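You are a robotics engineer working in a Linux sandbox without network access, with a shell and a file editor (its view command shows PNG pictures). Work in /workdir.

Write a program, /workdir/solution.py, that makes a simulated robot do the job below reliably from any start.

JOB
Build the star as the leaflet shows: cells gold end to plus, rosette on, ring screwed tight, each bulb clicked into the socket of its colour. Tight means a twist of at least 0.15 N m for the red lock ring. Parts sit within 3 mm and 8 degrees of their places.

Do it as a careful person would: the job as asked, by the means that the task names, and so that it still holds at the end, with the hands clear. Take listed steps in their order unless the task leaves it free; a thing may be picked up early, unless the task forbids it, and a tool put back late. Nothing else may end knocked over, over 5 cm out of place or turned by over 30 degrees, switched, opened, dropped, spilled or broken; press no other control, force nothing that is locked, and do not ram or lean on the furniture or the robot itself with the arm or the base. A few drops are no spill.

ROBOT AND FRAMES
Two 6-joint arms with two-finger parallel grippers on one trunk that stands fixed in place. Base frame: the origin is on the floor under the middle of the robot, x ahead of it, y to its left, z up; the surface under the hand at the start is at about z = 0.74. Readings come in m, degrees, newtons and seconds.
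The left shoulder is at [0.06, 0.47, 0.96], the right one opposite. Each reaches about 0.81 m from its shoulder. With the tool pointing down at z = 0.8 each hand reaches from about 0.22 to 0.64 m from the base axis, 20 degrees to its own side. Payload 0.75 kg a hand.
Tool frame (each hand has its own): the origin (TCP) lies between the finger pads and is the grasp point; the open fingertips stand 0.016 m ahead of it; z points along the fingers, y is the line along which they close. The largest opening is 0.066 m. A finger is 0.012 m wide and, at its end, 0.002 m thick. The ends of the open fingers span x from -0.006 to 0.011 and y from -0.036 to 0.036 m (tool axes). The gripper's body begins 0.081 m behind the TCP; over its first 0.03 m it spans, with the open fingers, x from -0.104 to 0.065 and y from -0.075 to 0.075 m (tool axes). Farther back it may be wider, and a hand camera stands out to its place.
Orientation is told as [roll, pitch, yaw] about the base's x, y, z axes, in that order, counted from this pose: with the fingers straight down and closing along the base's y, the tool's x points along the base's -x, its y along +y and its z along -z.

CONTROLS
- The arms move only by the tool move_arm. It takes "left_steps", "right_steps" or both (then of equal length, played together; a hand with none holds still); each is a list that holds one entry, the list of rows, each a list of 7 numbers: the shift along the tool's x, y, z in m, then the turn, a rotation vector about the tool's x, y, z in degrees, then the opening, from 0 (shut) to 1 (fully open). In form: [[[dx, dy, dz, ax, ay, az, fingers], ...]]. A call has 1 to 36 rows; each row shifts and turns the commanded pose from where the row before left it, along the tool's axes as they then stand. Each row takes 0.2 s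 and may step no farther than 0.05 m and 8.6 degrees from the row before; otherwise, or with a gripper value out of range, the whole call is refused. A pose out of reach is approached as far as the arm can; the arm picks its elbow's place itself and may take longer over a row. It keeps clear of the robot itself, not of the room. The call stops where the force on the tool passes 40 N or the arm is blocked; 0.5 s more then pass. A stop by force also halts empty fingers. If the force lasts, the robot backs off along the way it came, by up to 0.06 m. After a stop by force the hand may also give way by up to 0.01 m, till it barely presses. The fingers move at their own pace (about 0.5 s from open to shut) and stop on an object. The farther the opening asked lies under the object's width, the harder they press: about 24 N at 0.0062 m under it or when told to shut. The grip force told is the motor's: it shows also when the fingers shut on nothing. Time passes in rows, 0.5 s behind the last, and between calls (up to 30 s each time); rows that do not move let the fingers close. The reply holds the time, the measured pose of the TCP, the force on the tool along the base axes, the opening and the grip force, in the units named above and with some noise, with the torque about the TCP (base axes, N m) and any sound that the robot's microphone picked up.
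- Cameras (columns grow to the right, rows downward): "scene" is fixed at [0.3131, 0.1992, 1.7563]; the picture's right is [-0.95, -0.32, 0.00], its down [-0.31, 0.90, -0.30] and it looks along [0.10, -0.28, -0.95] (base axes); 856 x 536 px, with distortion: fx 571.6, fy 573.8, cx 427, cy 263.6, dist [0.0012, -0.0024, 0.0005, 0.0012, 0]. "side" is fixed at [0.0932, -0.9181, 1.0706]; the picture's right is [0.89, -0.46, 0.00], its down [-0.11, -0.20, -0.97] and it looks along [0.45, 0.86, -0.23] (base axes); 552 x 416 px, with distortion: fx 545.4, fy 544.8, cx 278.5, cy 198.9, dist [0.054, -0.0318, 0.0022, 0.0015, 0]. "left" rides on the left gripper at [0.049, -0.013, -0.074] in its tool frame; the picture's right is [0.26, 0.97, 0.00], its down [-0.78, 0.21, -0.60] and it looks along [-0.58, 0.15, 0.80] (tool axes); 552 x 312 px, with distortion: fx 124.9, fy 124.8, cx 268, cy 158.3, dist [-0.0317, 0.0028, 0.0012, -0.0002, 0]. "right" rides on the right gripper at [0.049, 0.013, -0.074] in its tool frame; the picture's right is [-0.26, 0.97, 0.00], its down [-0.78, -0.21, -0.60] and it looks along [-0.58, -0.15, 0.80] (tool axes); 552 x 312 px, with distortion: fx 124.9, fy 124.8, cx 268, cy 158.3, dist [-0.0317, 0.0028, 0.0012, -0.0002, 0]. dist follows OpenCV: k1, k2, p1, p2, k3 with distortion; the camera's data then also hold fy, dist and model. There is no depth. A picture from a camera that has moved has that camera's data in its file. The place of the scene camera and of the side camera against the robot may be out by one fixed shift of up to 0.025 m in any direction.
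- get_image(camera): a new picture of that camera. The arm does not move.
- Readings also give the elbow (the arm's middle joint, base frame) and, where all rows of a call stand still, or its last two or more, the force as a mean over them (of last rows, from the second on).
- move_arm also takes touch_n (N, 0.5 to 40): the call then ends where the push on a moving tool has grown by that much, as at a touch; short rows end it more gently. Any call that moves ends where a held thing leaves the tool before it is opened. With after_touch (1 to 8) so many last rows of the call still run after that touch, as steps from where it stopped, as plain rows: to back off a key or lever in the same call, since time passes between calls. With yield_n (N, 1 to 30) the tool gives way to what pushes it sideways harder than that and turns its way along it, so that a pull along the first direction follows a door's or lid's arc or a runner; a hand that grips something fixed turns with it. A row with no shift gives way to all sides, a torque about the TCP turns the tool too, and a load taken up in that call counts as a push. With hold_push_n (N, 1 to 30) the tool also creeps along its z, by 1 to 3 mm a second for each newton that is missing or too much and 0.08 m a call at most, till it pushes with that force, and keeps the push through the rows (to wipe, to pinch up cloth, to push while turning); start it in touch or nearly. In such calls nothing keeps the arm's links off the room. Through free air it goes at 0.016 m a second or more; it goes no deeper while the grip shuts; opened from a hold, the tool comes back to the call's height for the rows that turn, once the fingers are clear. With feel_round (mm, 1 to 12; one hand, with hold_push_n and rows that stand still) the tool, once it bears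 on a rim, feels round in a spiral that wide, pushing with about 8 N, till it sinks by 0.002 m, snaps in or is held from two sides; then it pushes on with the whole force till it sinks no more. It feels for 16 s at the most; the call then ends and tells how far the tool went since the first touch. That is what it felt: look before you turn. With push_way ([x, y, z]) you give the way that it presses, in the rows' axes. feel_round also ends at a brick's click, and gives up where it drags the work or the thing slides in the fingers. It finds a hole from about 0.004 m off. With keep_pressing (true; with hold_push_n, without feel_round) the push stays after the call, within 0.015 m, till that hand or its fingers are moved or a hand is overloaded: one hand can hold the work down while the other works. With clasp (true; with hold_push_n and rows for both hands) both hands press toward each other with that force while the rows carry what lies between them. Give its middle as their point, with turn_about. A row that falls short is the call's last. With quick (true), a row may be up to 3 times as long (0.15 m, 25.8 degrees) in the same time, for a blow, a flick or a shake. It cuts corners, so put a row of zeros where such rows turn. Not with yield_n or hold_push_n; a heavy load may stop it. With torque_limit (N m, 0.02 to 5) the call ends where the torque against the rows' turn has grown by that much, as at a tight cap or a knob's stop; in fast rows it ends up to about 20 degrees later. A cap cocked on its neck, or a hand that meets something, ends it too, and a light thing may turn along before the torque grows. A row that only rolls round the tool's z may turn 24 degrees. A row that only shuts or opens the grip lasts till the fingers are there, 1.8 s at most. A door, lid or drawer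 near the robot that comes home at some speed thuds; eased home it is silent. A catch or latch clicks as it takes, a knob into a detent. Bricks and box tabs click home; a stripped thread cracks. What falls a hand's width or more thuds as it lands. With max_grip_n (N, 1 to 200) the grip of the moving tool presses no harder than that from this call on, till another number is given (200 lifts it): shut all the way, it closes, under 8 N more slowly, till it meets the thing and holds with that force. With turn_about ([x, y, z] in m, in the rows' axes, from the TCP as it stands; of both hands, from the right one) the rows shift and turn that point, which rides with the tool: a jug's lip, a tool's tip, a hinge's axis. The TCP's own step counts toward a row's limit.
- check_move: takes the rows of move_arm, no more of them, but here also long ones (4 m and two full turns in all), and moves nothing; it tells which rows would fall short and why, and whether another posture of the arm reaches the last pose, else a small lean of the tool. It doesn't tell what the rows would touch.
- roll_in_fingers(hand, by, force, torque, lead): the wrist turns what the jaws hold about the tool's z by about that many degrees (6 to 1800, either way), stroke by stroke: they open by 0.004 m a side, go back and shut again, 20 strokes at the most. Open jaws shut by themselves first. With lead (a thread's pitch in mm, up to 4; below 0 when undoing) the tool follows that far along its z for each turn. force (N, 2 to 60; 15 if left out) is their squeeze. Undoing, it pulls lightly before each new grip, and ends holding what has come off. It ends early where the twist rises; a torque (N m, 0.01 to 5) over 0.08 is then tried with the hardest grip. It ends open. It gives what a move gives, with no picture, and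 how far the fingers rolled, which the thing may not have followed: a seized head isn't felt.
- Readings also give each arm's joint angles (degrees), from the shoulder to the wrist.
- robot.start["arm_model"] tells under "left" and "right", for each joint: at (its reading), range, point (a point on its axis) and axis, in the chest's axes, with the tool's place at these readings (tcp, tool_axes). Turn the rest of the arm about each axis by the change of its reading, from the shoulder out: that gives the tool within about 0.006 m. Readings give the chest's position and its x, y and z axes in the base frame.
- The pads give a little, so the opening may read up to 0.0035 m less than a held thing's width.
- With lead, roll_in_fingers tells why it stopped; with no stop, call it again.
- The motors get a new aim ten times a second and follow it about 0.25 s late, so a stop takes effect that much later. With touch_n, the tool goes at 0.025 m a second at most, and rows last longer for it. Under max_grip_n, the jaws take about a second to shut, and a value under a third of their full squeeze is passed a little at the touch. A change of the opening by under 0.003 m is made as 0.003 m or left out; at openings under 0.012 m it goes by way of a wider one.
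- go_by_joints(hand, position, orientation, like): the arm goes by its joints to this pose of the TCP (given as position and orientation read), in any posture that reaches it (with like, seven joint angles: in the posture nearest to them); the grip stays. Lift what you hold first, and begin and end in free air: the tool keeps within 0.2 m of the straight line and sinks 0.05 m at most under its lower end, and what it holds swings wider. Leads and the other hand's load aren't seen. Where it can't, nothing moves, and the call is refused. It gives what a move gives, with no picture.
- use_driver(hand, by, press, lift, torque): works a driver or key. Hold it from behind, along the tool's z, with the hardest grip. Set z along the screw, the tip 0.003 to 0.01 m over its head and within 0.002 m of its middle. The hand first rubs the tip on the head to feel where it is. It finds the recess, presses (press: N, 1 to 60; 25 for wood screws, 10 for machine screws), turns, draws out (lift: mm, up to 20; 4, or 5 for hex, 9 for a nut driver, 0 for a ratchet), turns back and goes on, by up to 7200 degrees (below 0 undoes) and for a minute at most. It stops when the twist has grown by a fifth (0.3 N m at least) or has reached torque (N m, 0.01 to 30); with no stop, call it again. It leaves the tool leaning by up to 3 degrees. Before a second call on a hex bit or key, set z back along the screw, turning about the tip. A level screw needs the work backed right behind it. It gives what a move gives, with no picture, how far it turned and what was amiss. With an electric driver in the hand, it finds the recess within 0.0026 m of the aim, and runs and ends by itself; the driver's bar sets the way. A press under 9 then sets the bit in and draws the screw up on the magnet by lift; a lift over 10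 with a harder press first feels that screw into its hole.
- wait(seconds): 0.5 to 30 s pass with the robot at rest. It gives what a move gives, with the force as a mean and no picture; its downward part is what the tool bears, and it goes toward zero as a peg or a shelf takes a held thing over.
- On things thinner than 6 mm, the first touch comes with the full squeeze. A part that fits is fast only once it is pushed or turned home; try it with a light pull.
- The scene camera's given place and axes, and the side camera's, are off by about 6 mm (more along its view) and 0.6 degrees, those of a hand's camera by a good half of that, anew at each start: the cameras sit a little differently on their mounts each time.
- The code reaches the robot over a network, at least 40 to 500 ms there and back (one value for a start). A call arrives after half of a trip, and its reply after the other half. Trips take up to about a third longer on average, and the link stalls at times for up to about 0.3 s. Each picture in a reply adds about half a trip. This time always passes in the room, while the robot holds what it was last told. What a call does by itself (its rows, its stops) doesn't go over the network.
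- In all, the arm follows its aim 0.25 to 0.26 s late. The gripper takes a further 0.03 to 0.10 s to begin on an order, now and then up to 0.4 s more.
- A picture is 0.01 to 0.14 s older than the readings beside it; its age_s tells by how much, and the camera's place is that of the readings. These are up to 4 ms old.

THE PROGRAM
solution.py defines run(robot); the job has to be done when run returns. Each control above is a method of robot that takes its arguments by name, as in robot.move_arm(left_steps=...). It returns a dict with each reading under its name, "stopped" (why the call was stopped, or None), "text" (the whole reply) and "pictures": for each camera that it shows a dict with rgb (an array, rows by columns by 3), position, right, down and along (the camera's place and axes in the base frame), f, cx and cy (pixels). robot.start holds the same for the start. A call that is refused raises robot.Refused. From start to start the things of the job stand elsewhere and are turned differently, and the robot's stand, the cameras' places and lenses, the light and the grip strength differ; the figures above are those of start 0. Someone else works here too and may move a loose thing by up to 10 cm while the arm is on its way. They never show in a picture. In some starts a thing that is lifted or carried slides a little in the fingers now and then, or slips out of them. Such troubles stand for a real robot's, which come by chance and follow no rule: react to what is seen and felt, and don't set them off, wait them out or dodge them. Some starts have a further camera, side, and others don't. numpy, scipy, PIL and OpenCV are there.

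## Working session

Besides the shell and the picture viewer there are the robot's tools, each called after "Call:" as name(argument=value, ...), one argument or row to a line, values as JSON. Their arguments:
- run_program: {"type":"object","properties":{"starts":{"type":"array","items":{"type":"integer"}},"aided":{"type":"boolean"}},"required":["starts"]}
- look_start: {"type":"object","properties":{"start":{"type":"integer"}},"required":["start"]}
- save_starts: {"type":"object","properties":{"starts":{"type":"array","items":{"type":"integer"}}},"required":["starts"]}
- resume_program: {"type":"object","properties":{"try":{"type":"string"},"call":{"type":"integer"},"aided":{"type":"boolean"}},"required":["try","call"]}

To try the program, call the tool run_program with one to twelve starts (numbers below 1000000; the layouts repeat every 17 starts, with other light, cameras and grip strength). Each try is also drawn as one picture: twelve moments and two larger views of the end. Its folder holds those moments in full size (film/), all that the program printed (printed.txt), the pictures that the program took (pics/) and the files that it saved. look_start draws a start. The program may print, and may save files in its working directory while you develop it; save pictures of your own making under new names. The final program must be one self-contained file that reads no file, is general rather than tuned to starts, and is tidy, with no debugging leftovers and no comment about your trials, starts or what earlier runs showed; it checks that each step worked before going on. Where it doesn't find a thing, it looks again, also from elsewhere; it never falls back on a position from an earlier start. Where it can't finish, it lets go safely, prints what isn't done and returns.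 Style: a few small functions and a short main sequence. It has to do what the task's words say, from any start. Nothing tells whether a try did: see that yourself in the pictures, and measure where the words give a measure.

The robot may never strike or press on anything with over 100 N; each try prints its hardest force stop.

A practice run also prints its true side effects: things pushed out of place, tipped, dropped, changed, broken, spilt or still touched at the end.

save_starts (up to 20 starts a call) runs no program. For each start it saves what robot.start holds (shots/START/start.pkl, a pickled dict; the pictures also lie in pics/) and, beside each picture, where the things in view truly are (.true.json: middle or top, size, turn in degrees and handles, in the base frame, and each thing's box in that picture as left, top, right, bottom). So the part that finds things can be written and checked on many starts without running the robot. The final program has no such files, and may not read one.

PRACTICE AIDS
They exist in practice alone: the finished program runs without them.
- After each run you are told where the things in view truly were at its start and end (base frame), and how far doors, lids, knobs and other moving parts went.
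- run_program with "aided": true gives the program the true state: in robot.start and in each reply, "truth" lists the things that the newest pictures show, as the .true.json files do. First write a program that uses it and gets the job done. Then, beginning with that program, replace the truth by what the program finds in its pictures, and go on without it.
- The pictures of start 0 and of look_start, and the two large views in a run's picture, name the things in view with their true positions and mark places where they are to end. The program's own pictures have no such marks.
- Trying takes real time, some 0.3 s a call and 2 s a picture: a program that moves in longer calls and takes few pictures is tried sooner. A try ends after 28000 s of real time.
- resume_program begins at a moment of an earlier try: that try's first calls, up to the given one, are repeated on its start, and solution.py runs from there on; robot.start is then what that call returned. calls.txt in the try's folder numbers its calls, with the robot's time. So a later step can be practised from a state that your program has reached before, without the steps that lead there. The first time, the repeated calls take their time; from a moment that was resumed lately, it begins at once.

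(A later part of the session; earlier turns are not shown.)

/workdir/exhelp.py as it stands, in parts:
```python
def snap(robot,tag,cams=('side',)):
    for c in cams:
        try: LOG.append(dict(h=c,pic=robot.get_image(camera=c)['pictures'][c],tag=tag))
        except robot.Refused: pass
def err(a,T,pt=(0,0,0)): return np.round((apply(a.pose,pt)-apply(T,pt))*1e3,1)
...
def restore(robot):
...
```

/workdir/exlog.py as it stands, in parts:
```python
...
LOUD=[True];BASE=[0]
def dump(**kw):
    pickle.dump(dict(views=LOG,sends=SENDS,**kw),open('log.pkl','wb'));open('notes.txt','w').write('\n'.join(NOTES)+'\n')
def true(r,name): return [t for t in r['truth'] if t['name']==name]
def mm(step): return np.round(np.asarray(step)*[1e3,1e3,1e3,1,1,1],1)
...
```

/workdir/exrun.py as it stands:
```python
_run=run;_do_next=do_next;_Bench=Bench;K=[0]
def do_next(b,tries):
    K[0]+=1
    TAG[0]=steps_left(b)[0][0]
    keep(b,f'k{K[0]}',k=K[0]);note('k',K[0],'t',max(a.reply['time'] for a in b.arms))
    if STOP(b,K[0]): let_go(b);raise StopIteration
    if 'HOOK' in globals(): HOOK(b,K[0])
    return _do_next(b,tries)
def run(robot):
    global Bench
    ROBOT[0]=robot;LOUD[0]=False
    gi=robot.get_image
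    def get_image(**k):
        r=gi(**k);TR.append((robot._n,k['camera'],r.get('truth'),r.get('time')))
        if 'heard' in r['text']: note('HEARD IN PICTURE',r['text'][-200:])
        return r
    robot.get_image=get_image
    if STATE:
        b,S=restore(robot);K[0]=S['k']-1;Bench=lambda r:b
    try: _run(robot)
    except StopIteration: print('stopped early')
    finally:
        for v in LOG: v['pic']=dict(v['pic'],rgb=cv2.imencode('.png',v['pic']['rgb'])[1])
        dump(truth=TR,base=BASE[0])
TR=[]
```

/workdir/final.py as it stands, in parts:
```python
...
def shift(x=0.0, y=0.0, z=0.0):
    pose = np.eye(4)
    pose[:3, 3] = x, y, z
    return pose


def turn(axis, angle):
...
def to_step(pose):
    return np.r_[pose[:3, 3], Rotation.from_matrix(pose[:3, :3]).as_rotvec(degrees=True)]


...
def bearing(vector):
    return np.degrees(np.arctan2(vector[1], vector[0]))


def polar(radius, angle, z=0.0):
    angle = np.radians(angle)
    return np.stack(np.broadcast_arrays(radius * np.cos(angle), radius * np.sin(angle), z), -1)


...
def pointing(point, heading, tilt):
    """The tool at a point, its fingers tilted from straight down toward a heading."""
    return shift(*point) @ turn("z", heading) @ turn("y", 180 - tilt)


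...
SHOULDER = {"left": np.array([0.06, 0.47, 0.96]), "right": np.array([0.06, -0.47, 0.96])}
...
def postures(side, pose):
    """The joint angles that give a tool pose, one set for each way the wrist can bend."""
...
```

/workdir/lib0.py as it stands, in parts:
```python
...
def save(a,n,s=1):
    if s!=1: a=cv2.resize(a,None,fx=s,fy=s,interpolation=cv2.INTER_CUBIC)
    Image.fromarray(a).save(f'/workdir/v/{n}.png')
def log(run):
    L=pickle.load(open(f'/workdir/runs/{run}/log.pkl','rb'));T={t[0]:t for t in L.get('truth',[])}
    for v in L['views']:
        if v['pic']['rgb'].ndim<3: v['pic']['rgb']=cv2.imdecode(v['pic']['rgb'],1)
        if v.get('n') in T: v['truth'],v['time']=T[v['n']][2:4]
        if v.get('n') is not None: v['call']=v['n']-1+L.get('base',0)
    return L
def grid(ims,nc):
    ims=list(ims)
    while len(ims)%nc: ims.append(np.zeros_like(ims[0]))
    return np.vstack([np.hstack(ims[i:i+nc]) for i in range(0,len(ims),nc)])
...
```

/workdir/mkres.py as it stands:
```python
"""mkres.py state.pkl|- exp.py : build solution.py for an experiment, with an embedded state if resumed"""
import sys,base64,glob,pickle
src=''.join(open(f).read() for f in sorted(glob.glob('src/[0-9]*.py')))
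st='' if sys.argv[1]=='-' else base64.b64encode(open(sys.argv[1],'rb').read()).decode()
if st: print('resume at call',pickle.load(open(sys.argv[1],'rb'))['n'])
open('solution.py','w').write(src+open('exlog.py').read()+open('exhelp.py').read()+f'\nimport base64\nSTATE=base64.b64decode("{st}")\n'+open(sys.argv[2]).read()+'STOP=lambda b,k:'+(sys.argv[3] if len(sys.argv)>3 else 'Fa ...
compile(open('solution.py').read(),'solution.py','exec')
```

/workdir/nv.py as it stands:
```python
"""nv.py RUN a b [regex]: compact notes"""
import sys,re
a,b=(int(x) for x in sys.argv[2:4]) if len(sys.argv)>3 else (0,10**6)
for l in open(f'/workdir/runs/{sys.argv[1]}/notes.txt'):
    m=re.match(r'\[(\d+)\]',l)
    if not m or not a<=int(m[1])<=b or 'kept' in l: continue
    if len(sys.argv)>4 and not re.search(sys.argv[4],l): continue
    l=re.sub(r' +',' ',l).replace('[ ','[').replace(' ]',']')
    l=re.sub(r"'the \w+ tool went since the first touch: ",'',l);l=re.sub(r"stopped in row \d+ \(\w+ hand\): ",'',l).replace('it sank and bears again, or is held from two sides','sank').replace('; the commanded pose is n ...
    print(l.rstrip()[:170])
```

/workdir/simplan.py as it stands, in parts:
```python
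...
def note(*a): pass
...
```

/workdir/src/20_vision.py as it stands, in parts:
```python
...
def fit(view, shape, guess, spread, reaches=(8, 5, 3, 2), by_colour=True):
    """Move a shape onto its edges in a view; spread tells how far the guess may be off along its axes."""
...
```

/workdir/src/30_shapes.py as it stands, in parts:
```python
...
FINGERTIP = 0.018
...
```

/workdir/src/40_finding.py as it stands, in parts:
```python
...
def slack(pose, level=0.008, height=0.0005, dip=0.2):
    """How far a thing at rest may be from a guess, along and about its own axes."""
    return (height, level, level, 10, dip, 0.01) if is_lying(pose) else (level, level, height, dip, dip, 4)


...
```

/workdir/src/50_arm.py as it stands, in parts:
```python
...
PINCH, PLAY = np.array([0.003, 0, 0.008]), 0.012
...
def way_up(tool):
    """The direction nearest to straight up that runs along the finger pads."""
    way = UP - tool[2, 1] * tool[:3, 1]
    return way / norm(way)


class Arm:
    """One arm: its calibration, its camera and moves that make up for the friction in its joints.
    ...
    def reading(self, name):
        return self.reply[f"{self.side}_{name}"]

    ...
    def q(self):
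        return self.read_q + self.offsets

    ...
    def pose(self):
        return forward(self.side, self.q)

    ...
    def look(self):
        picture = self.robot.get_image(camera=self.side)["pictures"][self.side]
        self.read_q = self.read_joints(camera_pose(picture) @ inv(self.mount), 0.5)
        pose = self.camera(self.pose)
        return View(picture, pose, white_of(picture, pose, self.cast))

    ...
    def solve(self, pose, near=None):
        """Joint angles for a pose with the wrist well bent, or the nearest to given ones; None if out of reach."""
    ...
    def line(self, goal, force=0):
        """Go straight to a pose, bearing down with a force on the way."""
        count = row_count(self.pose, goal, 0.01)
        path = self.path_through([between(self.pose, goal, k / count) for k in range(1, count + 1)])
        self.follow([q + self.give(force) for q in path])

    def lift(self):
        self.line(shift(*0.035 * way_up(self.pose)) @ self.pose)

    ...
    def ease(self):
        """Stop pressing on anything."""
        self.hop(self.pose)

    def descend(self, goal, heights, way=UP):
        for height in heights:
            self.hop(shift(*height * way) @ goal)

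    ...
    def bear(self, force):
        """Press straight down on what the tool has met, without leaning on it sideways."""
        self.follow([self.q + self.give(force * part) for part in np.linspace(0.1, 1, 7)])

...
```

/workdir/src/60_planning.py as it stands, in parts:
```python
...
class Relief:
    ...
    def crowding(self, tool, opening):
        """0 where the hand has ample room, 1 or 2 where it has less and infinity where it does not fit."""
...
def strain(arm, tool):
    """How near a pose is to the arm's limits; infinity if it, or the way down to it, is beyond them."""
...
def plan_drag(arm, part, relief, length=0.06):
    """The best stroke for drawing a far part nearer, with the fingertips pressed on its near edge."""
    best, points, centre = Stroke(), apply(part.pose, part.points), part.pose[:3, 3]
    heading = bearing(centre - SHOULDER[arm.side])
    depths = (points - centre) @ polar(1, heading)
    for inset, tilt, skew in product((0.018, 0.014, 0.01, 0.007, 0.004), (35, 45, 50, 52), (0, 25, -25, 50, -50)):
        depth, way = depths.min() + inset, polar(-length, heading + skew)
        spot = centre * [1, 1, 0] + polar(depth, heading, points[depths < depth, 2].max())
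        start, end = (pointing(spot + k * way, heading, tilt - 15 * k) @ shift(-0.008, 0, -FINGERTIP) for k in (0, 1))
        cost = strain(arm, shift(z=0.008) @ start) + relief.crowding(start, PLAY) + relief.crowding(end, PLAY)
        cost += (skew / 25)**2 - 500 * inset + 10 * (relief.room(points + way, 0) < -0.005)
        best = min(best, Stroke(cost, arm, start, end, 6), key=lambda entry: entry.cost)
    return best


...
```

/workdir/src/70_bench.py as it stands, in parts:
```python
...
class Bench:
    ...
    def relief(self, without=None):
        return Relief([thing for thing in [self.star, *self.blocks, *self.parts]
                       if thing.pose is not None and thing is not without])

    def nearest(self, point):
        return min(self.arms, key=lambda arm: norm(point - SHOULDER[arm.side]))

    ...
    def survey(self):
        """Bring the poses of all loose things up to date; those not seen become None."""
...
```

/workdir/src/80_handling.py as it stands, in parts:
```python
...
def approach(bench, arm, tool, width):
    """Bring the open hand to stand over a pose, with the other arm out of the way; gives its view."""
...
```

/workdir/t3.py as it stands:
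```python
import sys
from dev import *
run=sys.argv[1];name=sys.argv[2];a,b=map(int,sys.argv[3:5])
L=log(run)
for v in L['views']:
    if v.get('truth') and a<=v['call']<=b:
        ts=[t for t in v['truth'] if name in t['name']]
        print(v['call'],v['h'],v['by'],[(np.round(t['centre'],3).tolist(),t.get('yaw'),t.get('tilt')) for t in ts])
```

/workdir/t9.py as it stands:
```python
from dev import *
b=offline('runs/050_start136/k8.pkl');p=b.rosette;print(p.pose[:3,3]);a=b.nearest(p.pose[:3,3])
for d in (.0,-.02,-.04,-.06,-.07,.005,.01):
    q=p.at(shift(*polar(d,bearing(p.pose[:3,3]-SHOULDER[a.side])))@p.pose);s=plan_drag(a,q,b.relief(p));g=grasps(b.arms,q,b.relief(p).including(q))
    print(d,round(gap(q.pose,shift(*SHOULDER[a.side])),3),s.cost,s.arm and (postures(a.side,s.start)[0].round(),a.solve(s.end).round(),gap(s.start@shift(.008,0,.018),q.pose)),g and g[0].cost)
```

```bash
cd /workdir; cat > e25.py <<'EOF'
def run(robot):
    b,S=restore(robot);LOUD[0]=False;p=b.rosette
    try:
        for tilt,force,roll in ((45,4,0),(45,10,0),(20,6,0),(0,6,0),(45,6,180)):
            b.survey();a=b.nearest(p.pose[:3,3]);c=p.pose[:3,3];h=bearing(c-SHOULDER[a.side])
            spot=c*[1,1,0]+polar(-.04,h,.744);way=polar(-.025,h)
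            tip=turn('z',roll)@shift(-.008 if roll==0 else .002,0,-FINGERTIP)
            start,end=(pointing(spot+k*way,h,tilt)@tip for k in(0,1))
            if a.solve(start) is None: note('skip',tilt,roll);continue
            approach(b,a,start,0);t0=true(robot.get_image(camera=a.side),'gold rosette')
            a.descend(start,(.022,.009,0),way_up(start));note('down',err(a,start,PINCH),a.q.round(),a.reading('force'))
            a.bear(force);note('borne',err(a,start,PINCH),a.reading('force'))
            a.line(end,force);note('end',err(a,end,PINCH),a.reading('force'))
            a.lift();t1=true(robot.get_image(camera=a.side),'gold rosette')
            note('RESULT',tilt,force,roll,t0[0]['centre'],t1[0]['centre'])
    finally: dump()
EOF
python3 mkres.py runs/050_start127/k11.pkl e25.py
```

```text
resume at call 226
```

Call:
resume_program(
  try="050_start127",
  call=226,
  aided=true,
)

```text
start 127: the program ran to its end; ended at 522 s after 30 calls; force stops 0; side effects: none; picture: runs/053_start127/film.png
truly, at the start (base frame, m): star frame middle [0.636, 0.11, 0.771], turned 11.0 degrees; gold rosette middle [0.698, 0.439, 0.746], turned 155.0 degrees; green bulb middle [0.334, -0.327, 0.751], turned -110.0 degrees; white bulb middle [0.654, -0.162, 0.751], turned -114.0 degrees; red bulb middle [0.387, -0.22, 0.751], turned 50.0 degrees; orange bulb middle [0.406, -0.082, 0.751], turned -66.0 degrees; blue bulb middle [0.396, -0.151, 0.751], turned -160.0 degrees; yellow bulb middle [0.633, -0.364, 0.751], turned -84.0 degrees; penlight cell middle [0.411, 0.011, 0.747], turned -110.0 degrees; penlight cell middle [0.329, 0.129, 0.747], turned -94.0 degrees; red lock ring middle [0.285, 0.403, 0.746], turned 28.0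 degrees; bulb holder middle [0.51, -0.2, 0.749], turned -90.0 degrees; cell rest middle [0.47, 0.34, 0.744], turned -90.0 degrees
truly, at the end (base frame, m): star frame middle [0.406, 0.048, 0.771], turned 10.0 degrees; gold rosette middle [0.647, 0.44, 0.746], turned 155.0 degrees; green bulb middle [0.334, -0.327, 0.751], turned -110.0 degrees; white bulb middle [0.654, -0.162, 0.751], turned -114.0 degrees; red bulb middle [0.387, -0.22, 0.751], turned 50.0 degrees; orange bulb middle [0.493, -0.402, 0.751], turned 72.0 degrees; blue bulb middle [0.533, -0.483, 0.751], turned 60.0 degrees; yellow bulb middle [0.633, -0.364, 0.751], turned -84.0 degrees; penlight cell middle [0.415, -0.005, 0.766], turned 10.0 degrees; penlight cell middle [0.401, 0.073, 0.765], turned 11.0 degrees; red lock ring middle [0.285, 0.403, 0.746], turned 28.0 degrees; cell rest middle [0.47, 0.34, 0.744], turned -90.0 degrees
```

```bash
cd /workdir; python3 nv.py 053_start127 0 999
```

```text
[228] skip 45 0
[229] skip 45 0
[237] down [-0.4 -0.8 0.1] [-2. 51. 68. -0. 40. 0.] [-15.4, 1.2, 4.7]
[238] borne [-1.3 -0.7 -1.5] [-3.0, -0.1, 9.9]
[239] end [-0.5 -0.4 -0.9] [15.4, -1.3, -1.3]
[241] RESULT 20 6 0 [0.698, 0.439, 0.746] [0.672, 0.441, 0.746]
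[250] down [-1.2 0. -1.1] [-2. 62. 44. 0. 74. -0.] [-7.9, 0.5, 4.2]
[251] borne [-0.9 0.5 -1.9] [18.9, -0.5, 12.0]
[252] end [-0.6 -1.3 -1.5] [20.0, -2.3, -0.4]
[254] RESULT 0 6 0 [0.672, 0.441, 0.746] [0.647, 0.44, 0.746]
[256] skip 45 180
```

```bash
cd /workdir; cat > e25.py <<'EOF'
def run(robot):
    b,S=restore(robot);LOUD[0]=False;p=b.rosette
    try:
        for tilt,force,inset,side,dt in ((50,6,.06,.042,0),(42,6,.021,0,0),(38,6,.01,0,0),(35,6,.021,0,15),(20,6,.008,0,0)):
            b.survey();a=b.nearest(p.pose[:3,3]);c=p.pose[:3,3];h=bearing(c-SHOULDER[a.side])
            spot=c*[1,1,0]+polar(inset-.061,h,.744)+polar(side,h+90);way=polar(-.015,h)
            start,end=(pointing(spot+k*way,h,tilt-dt*k)@shift(-.008,0,-FINGERTIP) for k in(0,1))
            if a.solve(start) is None: note('skip',tilt,postures(a.side,start));continue
            v=approach(b,a,start,0);t0=true(robot.get_image(camera=a.side),'gold rosette')
            f=fit(v,p.shape,p.pose,slack(p.pose,height=.002,dip=1),(12,8,5,3,2));note('seen',f.share,mm(to_step(inv(p.pose)@f.pose)))
            a.descend(start,(.022,.009,0),way_up(start));note('down',err(a,start,PINCH),a.q.round(),a.reading('force'))
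            a.bear(force);note('borne',err(a,start,PINCH),a.reading('force'));snap(robot,'borne',(a.side,))
            a.line(end,force);note('end',err(a,end,PINCH),a.reading('force'))
            a.lift();t1=true(robot.get_image(camera=a.side),'gold rosette')
            note('RESULT',tilt,force,inset,t0[0]['centre'],t1[0]['centre'],t1[0]['yaw'])
    finally: dump()
EOF
python3 mkres.py runs/050_start136/k5.pkl e25.py
```

```text
resume at call 113
```

Call:
resume_program(
  try="050_start136",
  call=113,
  aided=true,
)

```text
start 136: the program ran to its end; ended at 400 s after 57 calls; force stops 0; side effects: none; picture: runs/054_start136/film.png
truly, at the start (base frame, m): star frame middle [0.594, -0.065, 0.771], turned 179.0 degrees; gold rosette middle [0.713, 0.17, 0.746], turned 95.0 degrees; green bulb middle [0.405, -0.2, 0.751], turned 11.0 degrees; white bulb middle [0.593, -0.486, 0.751], turned 21.0 degrees; red bulb middle [0.422, -0.294, 0.751], turned -116.0 degrees; orange bulb middle [0.725, -0.36, 0.751], turned -97.0 degrees; blue bulb middle [0.346, -0.365, 0.751], turned -121.0 degrees; yellow bulb middle [0.692, -0.272, 0.751], turned -1.0 degrees; penlight cell middle [0.332, 0.161, 0.747], turned 37.0 degrees; penlight cell middle [0.388, 0.214, 0.747], turned 108.0 degrees; red lock ring middle [0.574, 0.287, 0.746], turned 98.0 degrees; cell rest middle [0.52, 0.19, 0.744], turned -90.0 degrees; bulb holder middle [0.56, -0.35, 0.749], turned -90.0 degrees
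truly, at the end (base frame, m): star frame middle [0.419, -0.004, 0.771], turned -157.0 degrees; gold rosette middle [0.652, 0.2, 0.746], turned 95.0 degrees; green bulb middle [0.405, -0.2, 0.751], turned 11.0 degrees; white bulb middle [0.593, -0.486, 0.751], turned 21.0 degrees; red bulb middle [0.422, -0.294, 0.751], turned -116.0 degrees; orange bulb middle [0.725, -0.36, 0.751], turned -97.0 degrees; blue bulb middle [0.346, -0.365, 0.751], turned -121.0 degrees; yellow bulb middle [0.692, -0.272, 0.751], turned -1.0 degrees; penlight cell middle [0.429, -0.028, 0.765], turned -157.0 degrees; penlight cell middle [0.388, 0.214, 0.747], turned 108.0 degrees; red lock ring middle [0.574, 0.287, 0.746], turned 98.0 degrees; cell rest middle [0.52, 0.19, 0.744], turned -90.0 degrees
```

```bash
cd /workdir; python3 nv.py 054_start136 0 999
```

```text
[115] skip 50 [array([-20.76, 64.33, 54.85, -16.97, 11.39, 19.44]), array([-20.76, 64.33, 54.85, 163.03, -11.39, -160.56])]
[120] seen 0.6309523809523809 [-3.1 1.6 -0.1 -0.1 -0.3 -0.]
[123] down [0.2 0.3 0.3] [-25. 58. 64. 1. 16. -1.] [-13.1, 7.8, 5.6]
[124] borne [-0.5 -0.5 -0.9] [6.8, -1.6, 9.1]
[126] end [-0.2 0.1 -0.3] [15.8, -10.1, -3.8]
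[128] RESULT 42 6 0.021 [0.713, 0.17, 0.746] [0.699, 0.178, 0.746] 95.0
[134] seen 0.5595238095238095 [-3.5 1.7 -0.3 -0.1 -0.3 -0.]
[137] down [-0.1 0.2 -0.4] [-25. 54. 71. 0. 18. -0.] [-13.7, 7.3, 4.8]
[138] borne [0.2 0.3 -1.1] [1.8, -0.6, 10.3]
[140] end [-0.2 1.3 -0.6] [18.1, -7.7, -2.1]
[142] RESULT 38 6 0.01 [0.699, 0.178, 0.746] [0.684, 0.185, 0.746] 95.0
[148] seen 0.6071428571428571 [-3.5 1.2 -0.5 -0.1 -0.1 -0.]
[151] down [-0.1 -0.1 -0.1] [-25. 53. 70. 0. 22. -0.] [-13.1, 6.3, 5.9]
[152] borne [0.3 -0.1 -1.2] [-2.0, 1.8, 10.2]
[154] end [-1.6 0.2 -1.2] [-16.2, 7.2, 8.7]
[156] RESULT 35 6 0.021 [0.684, 0.185, 0.746] [0.667, 0.193, 0.746] 95.0
[162] seen 0.5714285714285714 [-3.2 1.1 -0.6 0. 0. -0.]
[165] down [-0.6 0.5 -0.3] [-25. 55. 62. 0. 44. 0.] [-15.5, 9.0, 4.5]
[166] borne [-1.4 1. -1.7] [-4.8, 3.8, 8.8]
[168] end [-1.1 0.7 -1.2] [17.4, -9.2, -1.9]
[170] RESULT 20 6 0.008 [0.667, 0.193, 0.746] [0.652, 0.2, 0.746] 95.0
```

```bash
cd /workdir; cat > e25.py <<'EOF'
_aims=Arm.aims_for
def aims_for(self,path): return [np.minimum(a,[175,69.9,178,175,126,175]) for a in _aims(self,path)]
Arm.aims_for=aims_for
def run(robot):
    b,S=restore(robot);LOUD[0]=False;p=b.rosette
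    try:
        for tilt,force,reach,dt,far in ((50,6,.739,0,.004),(50,6,.739,2,.008),(52,6,.743,2,.008),(54,6,.745,2,.008)):
            a=b.nearest(p.pose[:3,3]);c=p.pose[:3,3];h=bearing(c-SHOULDER[a.side])
            spot=SHOULDER[a.side]*[1,1,0]+polar(reach,h,.744);way=polar(-far,h)
            start,end=(pointing(spot+k*way,h,tilt-dt*k)@shift(-.008,0,-FINGERTIP) for k in(0,1))
            v=approach(b,a,start,0);t0=true(robot.get_image(camera=a.side),'gold rosette')
            f=fit(v,p.shape,p.pose,slack(p.pose,height=.002,dip=1),(12,8,5,3,2));note('seen',f.share,mm(to_step(inv(p.pose)@f.pose)),mm(to_step(p.pose)))
            a.descend(start,(.022,.009,0),way_up(start));note('down',err(a,start,PINCH),a.q.round(1),a.reading('force'))
            a.bear(force);note('borne',err(a,start,PINCH),a.q.round(1),a.reading('force'));a.look()
            a.line(end,force);note('end',err(a,end,PINCH),a.q.round(1),a.reading('force'));a.look()
            a.lift();t1=true(robot.get_image(camera=a.side),'gold rosette')
            note('RESULT',tilt,force,reach,t0[0]['centre'],t1[0]['centre'],t1[0]['yaw'])
    finally: dump()
EOF
python3 mkres.py runs/050_start136/k8.pkl e25.py
```

```text
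resume at call 148
```

Call:
resume_program(
  try="050_start136",
  call=148,
  aided=true,
)

```text
start 136: the program ran to its end; ended at 433 s after 52 calls; force stops 0; side effects: none; picture: runs/055_start136/film.png
truly, at the start (base frame, m): star frame middle [0.594, -0.065, 0.771], turned 179.0 degrees; gold rosette middle [0.713, 0.17, 0.746], turned 95.0 degrees; green bulb middle [0.405, -0.2, 0.751], turned 11.0 degrees; white bulb middle [0.593, -0.486, 0.751], turned 21.0 degrees; red bulb middle [0.422, -0.294, 0.751], turned -116.0 degrees; orange bulb middle [0.725, -0.36, 0.751], turned -97.0 degrees; blue bulb middle [0.346, -0.365, 0.751], turned -121.0 degrees; yellow bulb middle [0.692, -0.272, 0.751], turned -1.0 degrees; penlight cell middle [0.332, 0.161, 0.747], turned 37.0 degrees; penlight cell middle [0.388, 0.214, 0.747], turned 108.0 degrees; red lock ring middle [0.574, 0.287, 0.746], turned 98.0 degrees; cell rest middle [0.52, 0.19, 0.744], turned -90.0 degrees; bulb holder middle [0.56, -0.35, 0.749], turned -90.0 degrees
truly, at the end (base frame, m): star frame middle [0.418, -0.003, 0.771], turned -157.0 degrees; gold rosette middle [0.802, 0.191, 0.746], turned 95.0 degrees; green bulb middle [0.405, -0.2, 0.751], turned 11.0 degrees; white bulb middle [0.593, -0.486, 0.751], turned 21.0 degrees; red bulb middle [0.422, -0.294, 0.751], turned -116.0 degrees; orange bulb middle [0.725, -0.36, 0.751], turned -97.0 degrees; blue bulb middle [0.346, -0.365, 0.751], turned -121.0 degrees; yellow bulb middle [0.692, -0.272, 0.751], turned -1.0 degrees; penlight cell middle [0.428, -0.028, 0.765], turned -157.0 degrees; penlight cell middle [0.397, 0.047, 0.766], turned -157.0 degrees; red lock ring middle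 [0.574, 0.287, 0.746], turned 98.0 degrees; cell rest middle [0.52, 0.19, 0.744], turned -90.0 degrees; leaflet middle [0.886, -0.145, 0.873], turned -91.0 degrees
```

```bash
cd /workdir; python3 nv.py 055_start136 0 999
```

```text
[152] seen 0.5119047619047619 [-5.9 2.5 0.3 -0.2 -1.2 -0.1] [800.4 186.1 740.2 0.1 -0. 0.4]
[155] down [0.4 0.9 0.5] [-21. 69.5 43.7 0.9 16.7 -1.1] [-20.3, 9.6, 7.3]
[156] borne [0.4 1.1 -0.3] [-21. 69.5 44. 1.3 16.4 -1.2] [15.1, -6.6, 6.3]
[158] end [-0.7 -0.3 0.2] [-21. 68.2 46.5 -0. 15.5 0.1] [21.3, -10.6, -4.0]
[161] RESULT 50 6 0.739 [0.802, 0.191, 0.746] [0.802, 0.191, 0.746] 95.0
[165] seen 0.5595238095238095 [-4.2 1.7 0.8 -0.1 -0.3 -0.] [800.4 186.1 740.2 0.1 -0. 0.4]
[168] down [-0. -0.3 0.3] [-21. 69.5 43.8 -0.3 16.7 0.1] [-20.2, 8.7, 7.6]
[169] borne [-0.4 -1. -0.4] [-21. 69.6 43.9 -0.9 16.3 0.9] [3.5, -2.8, 7.0]
[171] end [-1.9 0.6 -2.8] [-21. 67.9 46.4 0.6 18.2 -0.5] [22.1, -8.9, -6.4]
[174] RESULT 50 6 0.739 [0.802, 0.191, 0.746] [0.802, 0.191, 0.746] 95.0
[178] seen 0.5 [-3.4 1.5 0.5 0.1 -0.5 -0.] [800.4 186.1 740.2 0.1 -0. 0.4]
[181] down [0.4 -0.4 4.] [-21. 69.7 43.9 -0.1 14.5 0.3] [-21.3, 8.8, 7.5]
[182] borne [-1.2 0.7 0.1] [-21. 69.8 44.3 0.2 14.4 0.2] [-1.3, 0.5, 6.6]
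[184] end [-1.1 0.3 0.2] [-21. 68. 47.2 0.1 14.8 0.2] [19.2, -9.1, -5.0]
[187] RESULT 52 6 0.743 [0.802, 0.191, 0.746] [0.802, 0.191, 0.746] 95.0
[191] seen 0.4642857142857143 [-5.1 2.7 0.2 -0.2 -1.2 0.] [800.4 186.1 740.2 0.1 -0. 0.4]
[194] down [1. -0.6 4.5] [-21. 69.6 45.4 -0.5 10.6 0.4] [-15.8, 6.6, 7.0]
[195] borne [-1.1 -0.2 0.1] [-21. 69.7 45.7 -0.9 10.6 0.8] [10.5, -4.8, 3.7]
[197] end [-1.2 0.3 0.] [-21. 67.9 48.6 -0.2 11.4 0.5] [19.2, -8.6, -3.7]
[200] RESULT 54 6 0.745 [0.802, 0.191, 0.746] [0.802, 0.191, 0.746] 95.0
```

```bash
cd /workdir; python3 - <<'EOF'
s=open('e25.py').read()
s=s.replace("((50,6,.739,0,.004),(50,6,.739,2,.008),(52,6,.743,2,.008),(54,6,.745,2,.008))","((47,6,.736,1,.006),(45,6,.733,1,.006),(43,6,.7295,1,.006),(45,10,.733,3,.006))")
open('e25.py','w').write(s)
EOF
python3 mkres.py runs/050_start136/k8.pkl e25.py
```

```text
resume at call 148
```

Call:
resume_program(
  try="050_start136",
  call=148,
  aided=true,
)

```text
start 136: the program ran to its end; ended at 434 s after 52 calls; force stops 0; side effects: none; picture: runs/056_start136/film.png
truly, at the start (base frame, m): star frame middle [0.594, -0.065, 0.771], turned 179.0 degrees; gold rosette middle [0.713, 0.17, 0.746], turned 95.0 degrees; green bulb middle [0.405, -0.2, 0.751], turned 11.0 degrees; white bulb middle [0.593, -0.486, 0.751], turned 21.0 degrees; red bulb middle [0.422, -0.294, 0.751], turned -116.0 degrees; orange bulb middle [0.725, -0.36, 0.751], turned -97.0 degrees; blue bulb middle [0.346, -0.365, 0.751], turned -121.0 degrees; yellow bulb middle [0.692, -0.272, 0.751], turned -1.0 degrees; penlight cell middle [0.332, 0.161, 0.747], turned 37.0 degrees; penlight cell middle [0.388, 0.214, 0.747], turned 108.0 degrees; red lock ring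 middle [0.574, 0.287, 0.746], turned 98.0 degrees; cell rest middle [0.52, 0.19, 0.744], turned -90.0 degrees; bulb holder middle [0.56, -0.35, 0.749], turned -90.0 degrees
truly, at the end (base frame, m): star frame middle [0.418, -0.003, 0.771], turned -157.0 degrees; gold rosette middle [0.803, 0.191, 0.746], turned 96.0 degrees; green bulb middle [0.405, -0.2, 0.751], turned 11.0 degrees; white bulb middle [0.593, -0.486, 0.751], turned 21.0 degrees; red bulb middle [0.422, -0.294, 0.751], turned -116.0 degrees; orange bulb middle [0.725, -0.36, 0.751], turned -97.0 degrees; blue bulb middle [0.346, -0.365, 0.751], turned -121.0 degrees; yellow bulb middle [0.692, -0.272, 0.751], turned -1.0 degrees; penlight cell middle [0.428, -0.028, 0.765], turned -157.0 degrees; penlight cell middle [0.397, 0.047, 0.766], turned -157.0 degrees; red lock ring middle [0.574, 0.287, 0.746], turned 98.0 degrees; cell rest middle [0.52, 0.19, 0.744], turned -90.0 degrees; leaflet middle [0.886, -0.145, 0.873], turned -91.0 degrees
```

```bash
cd /workdir; python3 nv.py 056_start136 0 999; cat > t4.py <<'EOF'
from dev import *
L=pickle.load(open('runs/055_start136/log.pkl','rb'))
ims=[cv2.resize(v['pic']['rgb'][60:170,200:350],None,fx=3.4,fy=3.4,interpolation=cv2.INTER_CUBIC) for v in L['views']]
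save(grid(ims[3:12],3),'a')
EOF
python3 t4.py
```

```text
[152] seen 0.5476190476190477 [-5.4 2. 0.2 -0.2 -1.2 -0.] [800.4 186.1 740.2 0.1 -0. 0.4]
[155] down [1.1 0.3 3.9] [-20.9 69.7 41.1 0.1 21.9 -0.1] [-20.7, 9.1, 6.7]
[156] borne [-0.8 1.3 -0.3] [-20.9 69.8 41.6 0.4 21.9 -0.3] [18.3, -8.2, 5.2]
[158] end [-2.5 0.3 -2.7] [-21. 68.4 44.2 -0.2 21.8 0.5] [25.1, -11.1, -5.3]
[161] RESULT 47 6 0.736 [0.802, 0.191, 0.746] [0.803, 0.191, 0.746] 96.0
[165] seen 0.5119047619047619 [-4.8 1.5 0.3 -0.2 -1.1 -0.] [800.4 186.1 740.2 0.1 -0. 0.4]
[168] down [1.8 -0.6 6.7] [-21. 69.8 39.5 -0. 25.3 0.] [-23.2, 10.0, 6.2]
[169] borne [-3.5 1.1 -2.9] [-21. 69.9 40.3 0.2 25.8 -0.1] [-13.5, 5.6, 5.1]
[171] end [-1.6 0.8 -2.9] [-21. 68.8 42.5 0.1 25.2 0.2] [26.3, -10.7, -4.6]
[174] RESULT 45 6 0.733 [0.803, 0.191, 0.746] [0.803, 0.191, 0.746] 96.0
[178] seen 0.4880952380952381 [-4.6 1.6 0.3 -0.3 -1. -0.] [800.4 186.1 740.2 0.1 -0. 0.4]
[181] down [1. -1. 8.1] [-21. 69.6 38.5 -0.4 28.6 0.3] [-23.0, 9.5, 6.2]
[182] borne [-4.4 1.5 -2.6] [-21. 69.7 39.8 -0.1 28.5 0.2] [-7.5, 2.0, 4.3]
[184] end [-0.4 -0.4 -3.3] [-21.1 69.1 41.1 0.3 27.6 0.1] [28.6, -11.6, 4.2]
[187] RESULT 43 6 0.7295 [0.803, 0.191, 0.746] [0.803, 0.191, 0.746] 96.0
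[191] seen 0.5714285714285714 [-4.7 1.8 0.6 -0.2 -1.1 0.1] [800.4 186.1 740.2 0.1 -0. 0.4]
[194] down [1. -0.5 6.1] [-21. 69.7 39.7 0.1 25.2 -0.1] [-21.9, 9.3, 6.0]
[195] borne [-3.7 1.2 -3.] [-21. 69.8 40.7 0.4 25.4 -0.2] [11.4, -5.5, 5.3]
[197] end [-3.9 1.2 -3.] [-21. 69.7 39.4 -0.1 29.8 0.2] [-19.8, 7.6, 4.3]
[200] RESULT 45 10 0.733 [0.803, 0.191, 0.746] [0.803, 0.191, 0.746] 96.0
```

View /workdir/v/a.png

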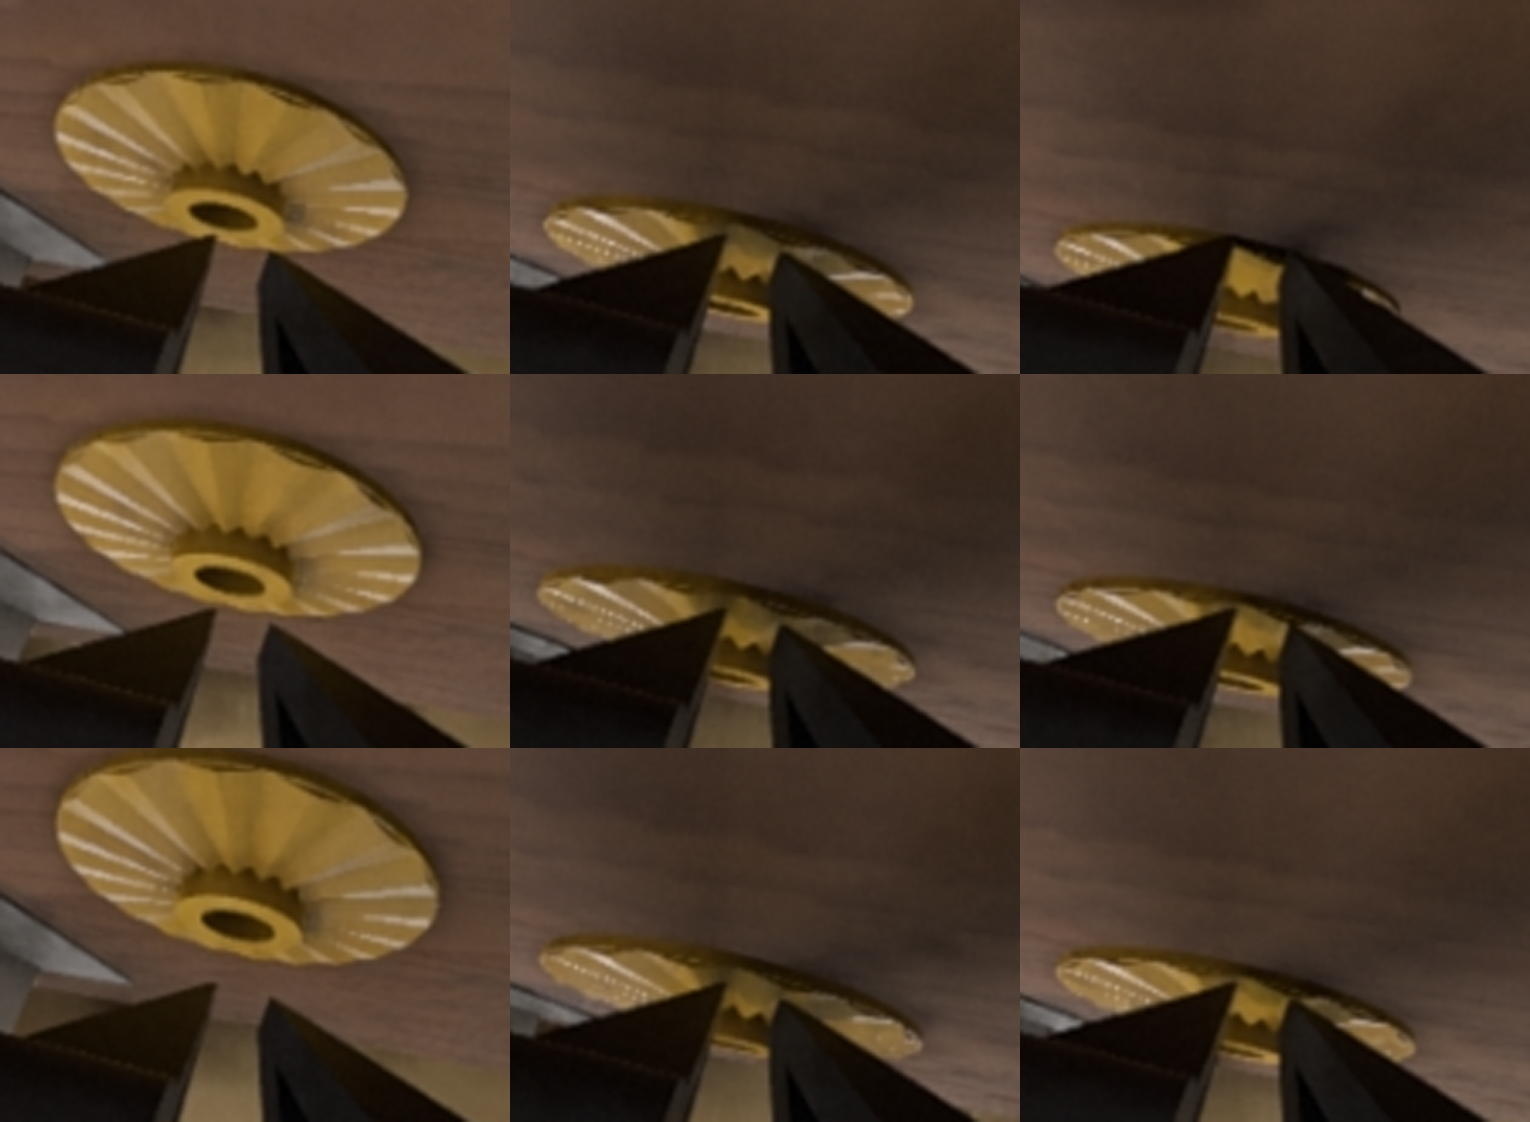

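```bash
cd /workdir; python3 - <<'EOF'
s=open('e25.py').read()
s=s.replace("for tilt,force,reach,dt,far in ((47,6,.736,1,.006),(45,6,.733,1,.006),(43,6,.7295,1,.006),(45,10,.733,3,.006))","for tilt,force,reach,dt,far,roll in ((48,6,.739,1,.006,90),(48,6,.739,1,.006,-90),(47,6,.737,1,.006,45),(49,6,.739,1,.006,20))")
s=s.replace("@shift(-.008,0,-FINGERTIP) for","@turn('z',roll)@shift(-.003 if abs(roll)==90 else -.008,np.sign(roll)*.0025,-FINGERTIP) for")
s=s.replace("v=approach(b,a,start,0)","v=approach(b,a,start,-PLAY+.001)")
open('e25.py','w').write(s)
EOF
python3 mkres.py runs/050_start136/k8.pkl e25.py
```

```text
resume at call 148
```

Call:
resume_program(
  try="050_start136",
  call=148,
  aided=true,
)

```text
start 136: the program ran to its end; ended at 448 s after 53 calls; force stops 0; side effects: none; picture: runs/057_start136/film.png
truly, at the start (base frame, m): star frame middle [0.594, -0.065, 0.771], turned 179.0 degrees; gold rosette middle [0.713, 0.17, 0.746], turned 95.0 degrees; green bulb middle [0.405, -0.2, 0.751], turned 11.0 degrees; white bulb middle [0.593, -0.486, 0.751], turned 21.0 degrees; red bulb middle [0.422, -0.294, 0.751], turned -116.0 degrees; orange bulb middle [0.725, -0.36, 0.751], turned -97.0 degrees; blue bulb middle [0.346, -0.365, 0.751], turned -121.0 degrees; yellow bulb middle [0.692, -0.272, 0.751], turned -1.0 degrees; penlight cell middle [0.332, 0.161, 0.747], turned 37.0 degrees; penlight cell middle [0.388, 0.214, 0.747], turned 108.0 degrees; red lock ring middle [0.574, 0.287, 0.746], turned 98.0 degrees; cell rest middle [0.52, 0.19, 0.744], turned -90.0 degrees; bulb holder middle [0.56, -0.35, 0.749], turned -90.0 degrees
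truly, at the end (base frame, m): star frame middle [0.418, -0.003, 0.771], turned -157.0 degrees; gold rosette middle [0.8, 0.192, 0.746], turned 95.0 degrees; green bulb middle [0.405, -0.2, 0.751], turned 11.0 degrees; white bulb middle [0.593, -0.486, 0.751], turned 21.0 degrees; red bulb middle [0.422, -0.294, 0.751], turned -116.0 degrees; orange bulb middle [0.725, -0.36, 0.751], turned -97.0 degrees; blue bulb middle [0.346, -0.365, 0.751], turned -121.0 degrees; yellow bulb middle [0.692, -0.272, 0.751], turned -1.0 degrees; penlight cell middle [0.428, -0.028, 0.765], turned -157.0 degrees; penlight cell middle [0.397, 0.047, 0.766], turned -157.0 degrees; red lock ring middle [0.574, 0.287, 0.746], turned 98.0 degrees; cell rest middle [0.52, 0.19, 0.744], turned -90.0 degrees; leaflet middle [0.886, -0.145, 0.873], turned -91.0 degrees
```

```bash
cd /workdir; python3 nv.py 057_start136 0 999
```

```text
[152] seen 0.47619047619047616 [-3.5 2.2 0.8 0. -0.3 0.] [800.4 186.1 740.2 0.1 -0. 0.4]
[155] down [-0.1 -0.1 1.3] [-21.2 69.8 42.6 0.1 20. 89.9] [-23.8, 9.7, 6.2]
[156] borne [-1.8 0.9 -2.] [-21.3 69.8 43. 0.5 20. 89.5] [-4.2, 2.2, 7.1]
[158] end [-1.2 0.6 -1.7] [-21.2 68.4 45.5 0.4 19.5 89.6] [22.4, -9.8, -0.6]
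[161] RESULT 48 6 0.739 [0.802, 0.191, 0.746] [0.802, 0.191, 0.746] 95.0
[166] seen 0.5357142857142857 [-4.4 1.5 0.7 0.2 -0.5 -0.] [800.4 186.1 740.2 0.1 -0. 0.4]
[169] down [-0.5 -0. 1.1] [-20.8 69.6 43.1 0.2 19.4 -90.] [-23.2, 10.3, 5.7]
[170] borne [-1.9 0.1 -2.2] [-20.9 69.7 43.6 1. 19. -90.6] [19.9, -7.9, 3.1]
[172] end [-1.6 0.4 -1.8] [-20.7 68.4 45.4 -0.8 19.7 -88.9] [21.7, -9.6, -1.2]
[175] RESULT 48 6 0.739 [0.802, 0.191, 0.746] [0.801, 0.191, 0.746] 95.0
[179] seen 0.5476190476190477 [-4.1 2.1 0.8 -0.1 -0.2 -0.] [800.4 186.1 740.2 0.1 -0. 0.4]
[182] down [1.2 0.1 7.2] [-21.3 69.6 40.9 0.9 22.2 44.2] [-16.2, 6.2, 6.1]
[183] borne [-3.3 1.6 -1.3] [-21.3 69.7 41.8 0.7 22.4 44.5] [-15.5, 7.0, 7.6]
[185] end [-0.2 0.4 -1.8] [-21.4 69. 43.2 0.9 21.8 44.] [22.6, -9.0, 7.1]
[188] RESULT 47 6 0.737 [0.801, 0.191, 0.746] [0.8, 0.192, 0.746] 95.0
[192] seen 0.5238095238095238 [-7.3 3.1 0.5 -0.2 -1.1 -0.] [800.4 186.1 740.2 0.1 -0. 0.4]
[195] down [0.9 -0.3 4.5] [-21. 69.7 42. -0. 19.2 20.1] [-22.6, 8.5, 7.2]
[196] borne [-1.4 0.8 -0.8] [-21. 69.8 42.7 0.1 18.8 20.1] [20.1, -8.4, 2.6]
[198] end [-1.2 1.5 -0.4] [-21. 68.3 45.1 0.9 19. 19.1] [22.7, -8.9, -4.0]
[201] RESULT 49 6 0.739 [0.8, 0.192, 0.746] [0.8, 0.192, 0.746] 95.0
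```

```bash
cd /workdir
python3 - <<'EOF'
def sub(f,a,b):
    s=open(f).read();assert s.count(a)==1,(f,a,s.count(a));open(f,'w').write(s.replace(a,b))
H='src/80_handling.py';P='src/60_planning.py'
sub(P,"product((0.018, 0.014, 0.01, 0.007, 0.004), (35, 45, 50, 52), (0, 25, -25, 50, -50))","product((0.018, 0.014, 0.01, 0.006), (30, 36, 42), (0, 25, -25, 50, -50))")
sub(P,"strain(arm, shift(z=0.008) @ start) + relief.crowding(start, PLAY)","strain(arm, start) + relief.crowding(start, PLAY)")
sub(P,"(skew / 25)**2 - 500 * inset + 10","(skew / 25)**2 + 0.06 / inset + 10")
EOF
python3 t9.py | cut -c1-150
cat > e26.py <<'EOF'
def HOOK(b,k):
    if k!=5: return
    p=b.rosette;b.survey();a=b.nearest(p.pose[:3,3]);c=p.pose[:3,3];h=bearing(c-SHOULDER[a.side])
    spot=c*[1,1,0]+polar(-.045,h,.744);way=polar(.04,h)
    start,end=(pointing(spot+k*way,h,30+10*k)@shift(-.008,0,-FINGERTIP) for k in(0,1))
    approach(b,a,start,0);a.descend(start,(.022,.009,0),way_up(start));a.bear(5);a.line(end,5);a.ease();a.lift()
EOF
cat exrun.py e26.py > tmp_ex.py; python3 mkres.py runs/050_start136/k5.pkl tmp_ex.py 'b.rosette.seated or k>11'
```

```text
[0.8  0.19 0.74]
0.0 0.793 inf None []
-0.02 0.773 8.727060491111972 (array([-21.,  68.,  42.,   0.,  28.,  -0.]), array([-21.,  61.,  51.,  -0.,  41.,   0.]), np.float64(0.0509986595769818
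-0.04 0.753 4.814582305903842 (array([-21.,  65.,  50.,   0.,  24.,  -0.]), array([-21.,  58.,  57.,   0.,  38.,  -0.]), np.float64(0.0429986595769818
-0.06 0.733 3.9324984923976407 (array([-21.,  63.,  51.,  -0.,  30.,   0.]), array([-21.,  57.,  56.,  -0.,  45.,  -0.]), np.float64(0.042998659576981
-0.07 0.723 3.7423459620829793 (array([-21.,  60.,  56.,   0.,  28.,  -0.]), array([-21.,  55.,  61.,   0.,  43.,  -0.]), np.float64(0.042998659576981
0.005 0.798 inf None []
0.01 0.803 inf None []
resume at call 113
```

Call:
resume_program(
  try="050_start136",
  call=113,
  aided=true,
)

```text
start 136: the program ran to its end; ended at 468 s after 82 calls; force stops 0; side effects: none; picture: runs/058_start136/film.png
truly, at the start (base frame, m): star frame middle [0.594, -0.065, 0.771], turned 179.0 degrees; gold rosette middle [0.713, 0.17, 0.746], turned 95.0 degrees; green bulb middle [0.405, -0.2, 0.751], turned 11.0 degrees; white bulb middle [0.593, -0.486, 0.751], turned 21.0 degrees; red bulb middle [0.422, -0.294, 0.751], turned -116.0 degrees; orange bulb middle [0.725, -0.36, 0.751], turned -97.0 degrees; blue bulb middle [0.346, -0.365, 0.751], turned -121.0 degrees; yellow bulb middle [0.692, -0.272, 0.751], turned -1.0 degrees; penlight cell middle [0.332, 0.161, 0.747], turned 37.0 degrees; penlight cell middle [0.388, 0.214, 0.747], turned 108.0 degrees; red lock ring middle [0.574, 0.287, 0.746], turned 98.0 degrees; cell rest middle [0.52, 0.19, 0.744], turned -90.0 degrees; bulb holder middle [0.56, -0.35, 0.749], turned -90.0 degrees
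truly, at the end (base frame, m): star frame middle [0.418, -0.003, 0.771], turned -157.0 degrees; gold rosette middle [0.413, 0.01, 0.783], turned 16.0 degrees; green bulb middle [0.405, -0.2, 0.751], turned 11.0 degrees; white bulb middle [0.593, -0.486, 0.751], turned 21.0 degrees; red bulb middle [0.422, -0.294, 0.751], turned -116.0 degrees; orange bulb middle [0.725, -0.36, 0.751], turned -97.0 degrees; blue bulb middle [0.346, -0.365, 0.751], turned -121.0 degrees; yellow bulb middle [0.692, -0.272, 0.751], turned -1.0 degrees; penlight cell middle [0.428, -0.027, 0.765], turned -157.0 degrees; penlight cell middle [0.397, 0.047, 0.765], turned -157.0 degrees; red lock ring middle [0.574, 0.287, 0.746], turned 98.0 degrees
While trying to fit the second cell: the second cell is not where it was.
stopped early
```

```bash
cd /workdir; python3 nv.py 058_start136 0 999; python3 t3.py 058_start136 rosette 0 999 | cut -c1-80
```

```text
[113] k 5 t 294.0
[127] ===== fit the second cell
[127] plan second cell 2.7
[127] grip second cell left (180, 0, 0) 0.014 2.0
[130] close second cell 0.0 0.22 [-0. -1.6 -2.1 5.2 -0. 0.]
[130] TROUBLE the second cell is not where it was
[135] k 6 t 347.2
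[136] ===== fit the second cell
[136] plan second cell 2.7
[136] grip second cell left (0, 0, 0) 0.014 2.0
[139] close second cell 0.63 0.92 [2.8 -1.3 3.2 -0.6 0.3 -0.]
[142] down [-0.9 0.7 0.1] [-26. 29. 114. 0. 38. 97.] [-8.4, 3.7, 5.5]
[145] close second cell 0.56 0.95 [-1.6 0.1 -0.5 -1. 0. 0.]
[145] carry 1.2 [392.9 41.9 762.8]
[147] close second cell 0.35 0.93 [-0.2 0.1 -0.3 1. -0.6 0.]
[147] hover [-1.3 0.5 0.5 -0. -0.1 0.2]
[150] in [-0. 0.6 6.3]
[152] pressed [0.6 0.1 4.6] [-0.5 1.4 -0.5] True [3.9, -5.1, 14.1] ['heard: snap']
[156] close second cell 0.57 0.88 [3.2 -1.2 1.2 1.7 -4.3 -0.]
[156] seat [3.2 -1.2 1.2 1.7 -4.3 -0.] True True
[156] k 7 t 383.8
[158] ===== fit the rosette
[158] plan rosette inf
[158] detour inf
[158] nudge rosette 5.3 [-49.8 23.2 0.9]
[164] down [0.1 1.1 0.1] [-25. 67. 45. 1. 26. -1.] [-20.6, 10.7, 5.9]
[165] borne [-0.6 1.4 -1.5] [-25. 66.7 45.4 0.7 26.2 -0.5] [-26.5 67.7 45.4 5.5 25.5 -4.6] [-11.4, 6.1, 10.6]
[166] end [-1.9 0.2 -1.8] [-25. 60. 54. -0. 40. 0.] [19.1, -8.9, -3.3]
[168] k 8 t 413.4
[170] ===== fit the rosette
[170] plan rosette 3.8
[170] grip rosette left (320, 45, 0) 0.0446 3.0
[173] close rosette 0.97 0.97 [-2.4 1.3 0.3 0.3 0.1 -0.]
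[176] down [0.5 0.7 0.6] [-21. 62. 56. -36. 22. 48.] [-14.2, 5.4, 6.2]
[179] close rosette 0.37 0.8 [-0.2 0.1 0.2 0.4 -0. -0.]
[179] carry 0.8 [407.5 5.6 775.3]
[181] close rosette 0.26 0.76 [-0.3 -0. 0.1 0.5 -0. 0.]
[181] hover [0.2 -0.1 1.3 -0.2 -0.6 0.2]
[184] in [0.6 1.3 18.4]
[186] pressed [0.3 0.7 0.5] [0.5 0.4 0.4] False [-1.6, 1.9, 11.6] []
[190] close rosette 0.63 0.83 [-1.2 -0.2 -0. -0.4 0.1 -0.]
[190] seat [-1.2 -0.2 -0. -0.4 0.1 -0.] True True
[190] k 9 t 454.8
115 scene overview [([0.713, 0.17, 0.746], 95.0, 0)]
118 left approach [([0.713, 0.17, 0.746], 95.0, 0)]
127 scene overview [([0.751, 0.154, 0.746], 95.0, 0)]
130 left approach [([0.751, 0.154, 0.746], 95.0, 0)]
136 scene overview [([0.751, 0.154, 0.746], 95.0, 0)]
139 left approach [([0.751, 0.154, 0.746], 95.0, 0)]
145 left pick [([0.751, 0.154, 0.746], 95.0, 0)]
147 left line_up [([0.751, 0.154, 0.746], 95.0, 0)]
156 left install [([0.751, 0.154, 0.746], 95.0, 0)]
158 scene overview [([0.751, 0.154, 0.746], 95.0, 0)]
161 left approach [([0.751, 0.154, 0.746], 95.0, 0)]
170 scene overview [([0.695, 0.178, 0.746], 95.0, 0)]
173 left approach [([0.695, 0.178, 0.746], 95.0, 0)]
179 left pick [([0.694, 0.179, 0.777], 95.0, 0)]
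181 left line_up [([0.413, 0.011, 0.83], 15.0, 1)]
190 left install [([0.413, 0.01, 0.783], 16.0, 0)]
```

```bash
cd /workdir; python3 mkres.py runs/050_start134/k10.pkl exrun.py 'b.cells[1].seated or k>12'
```

```text
resume at call 209
```

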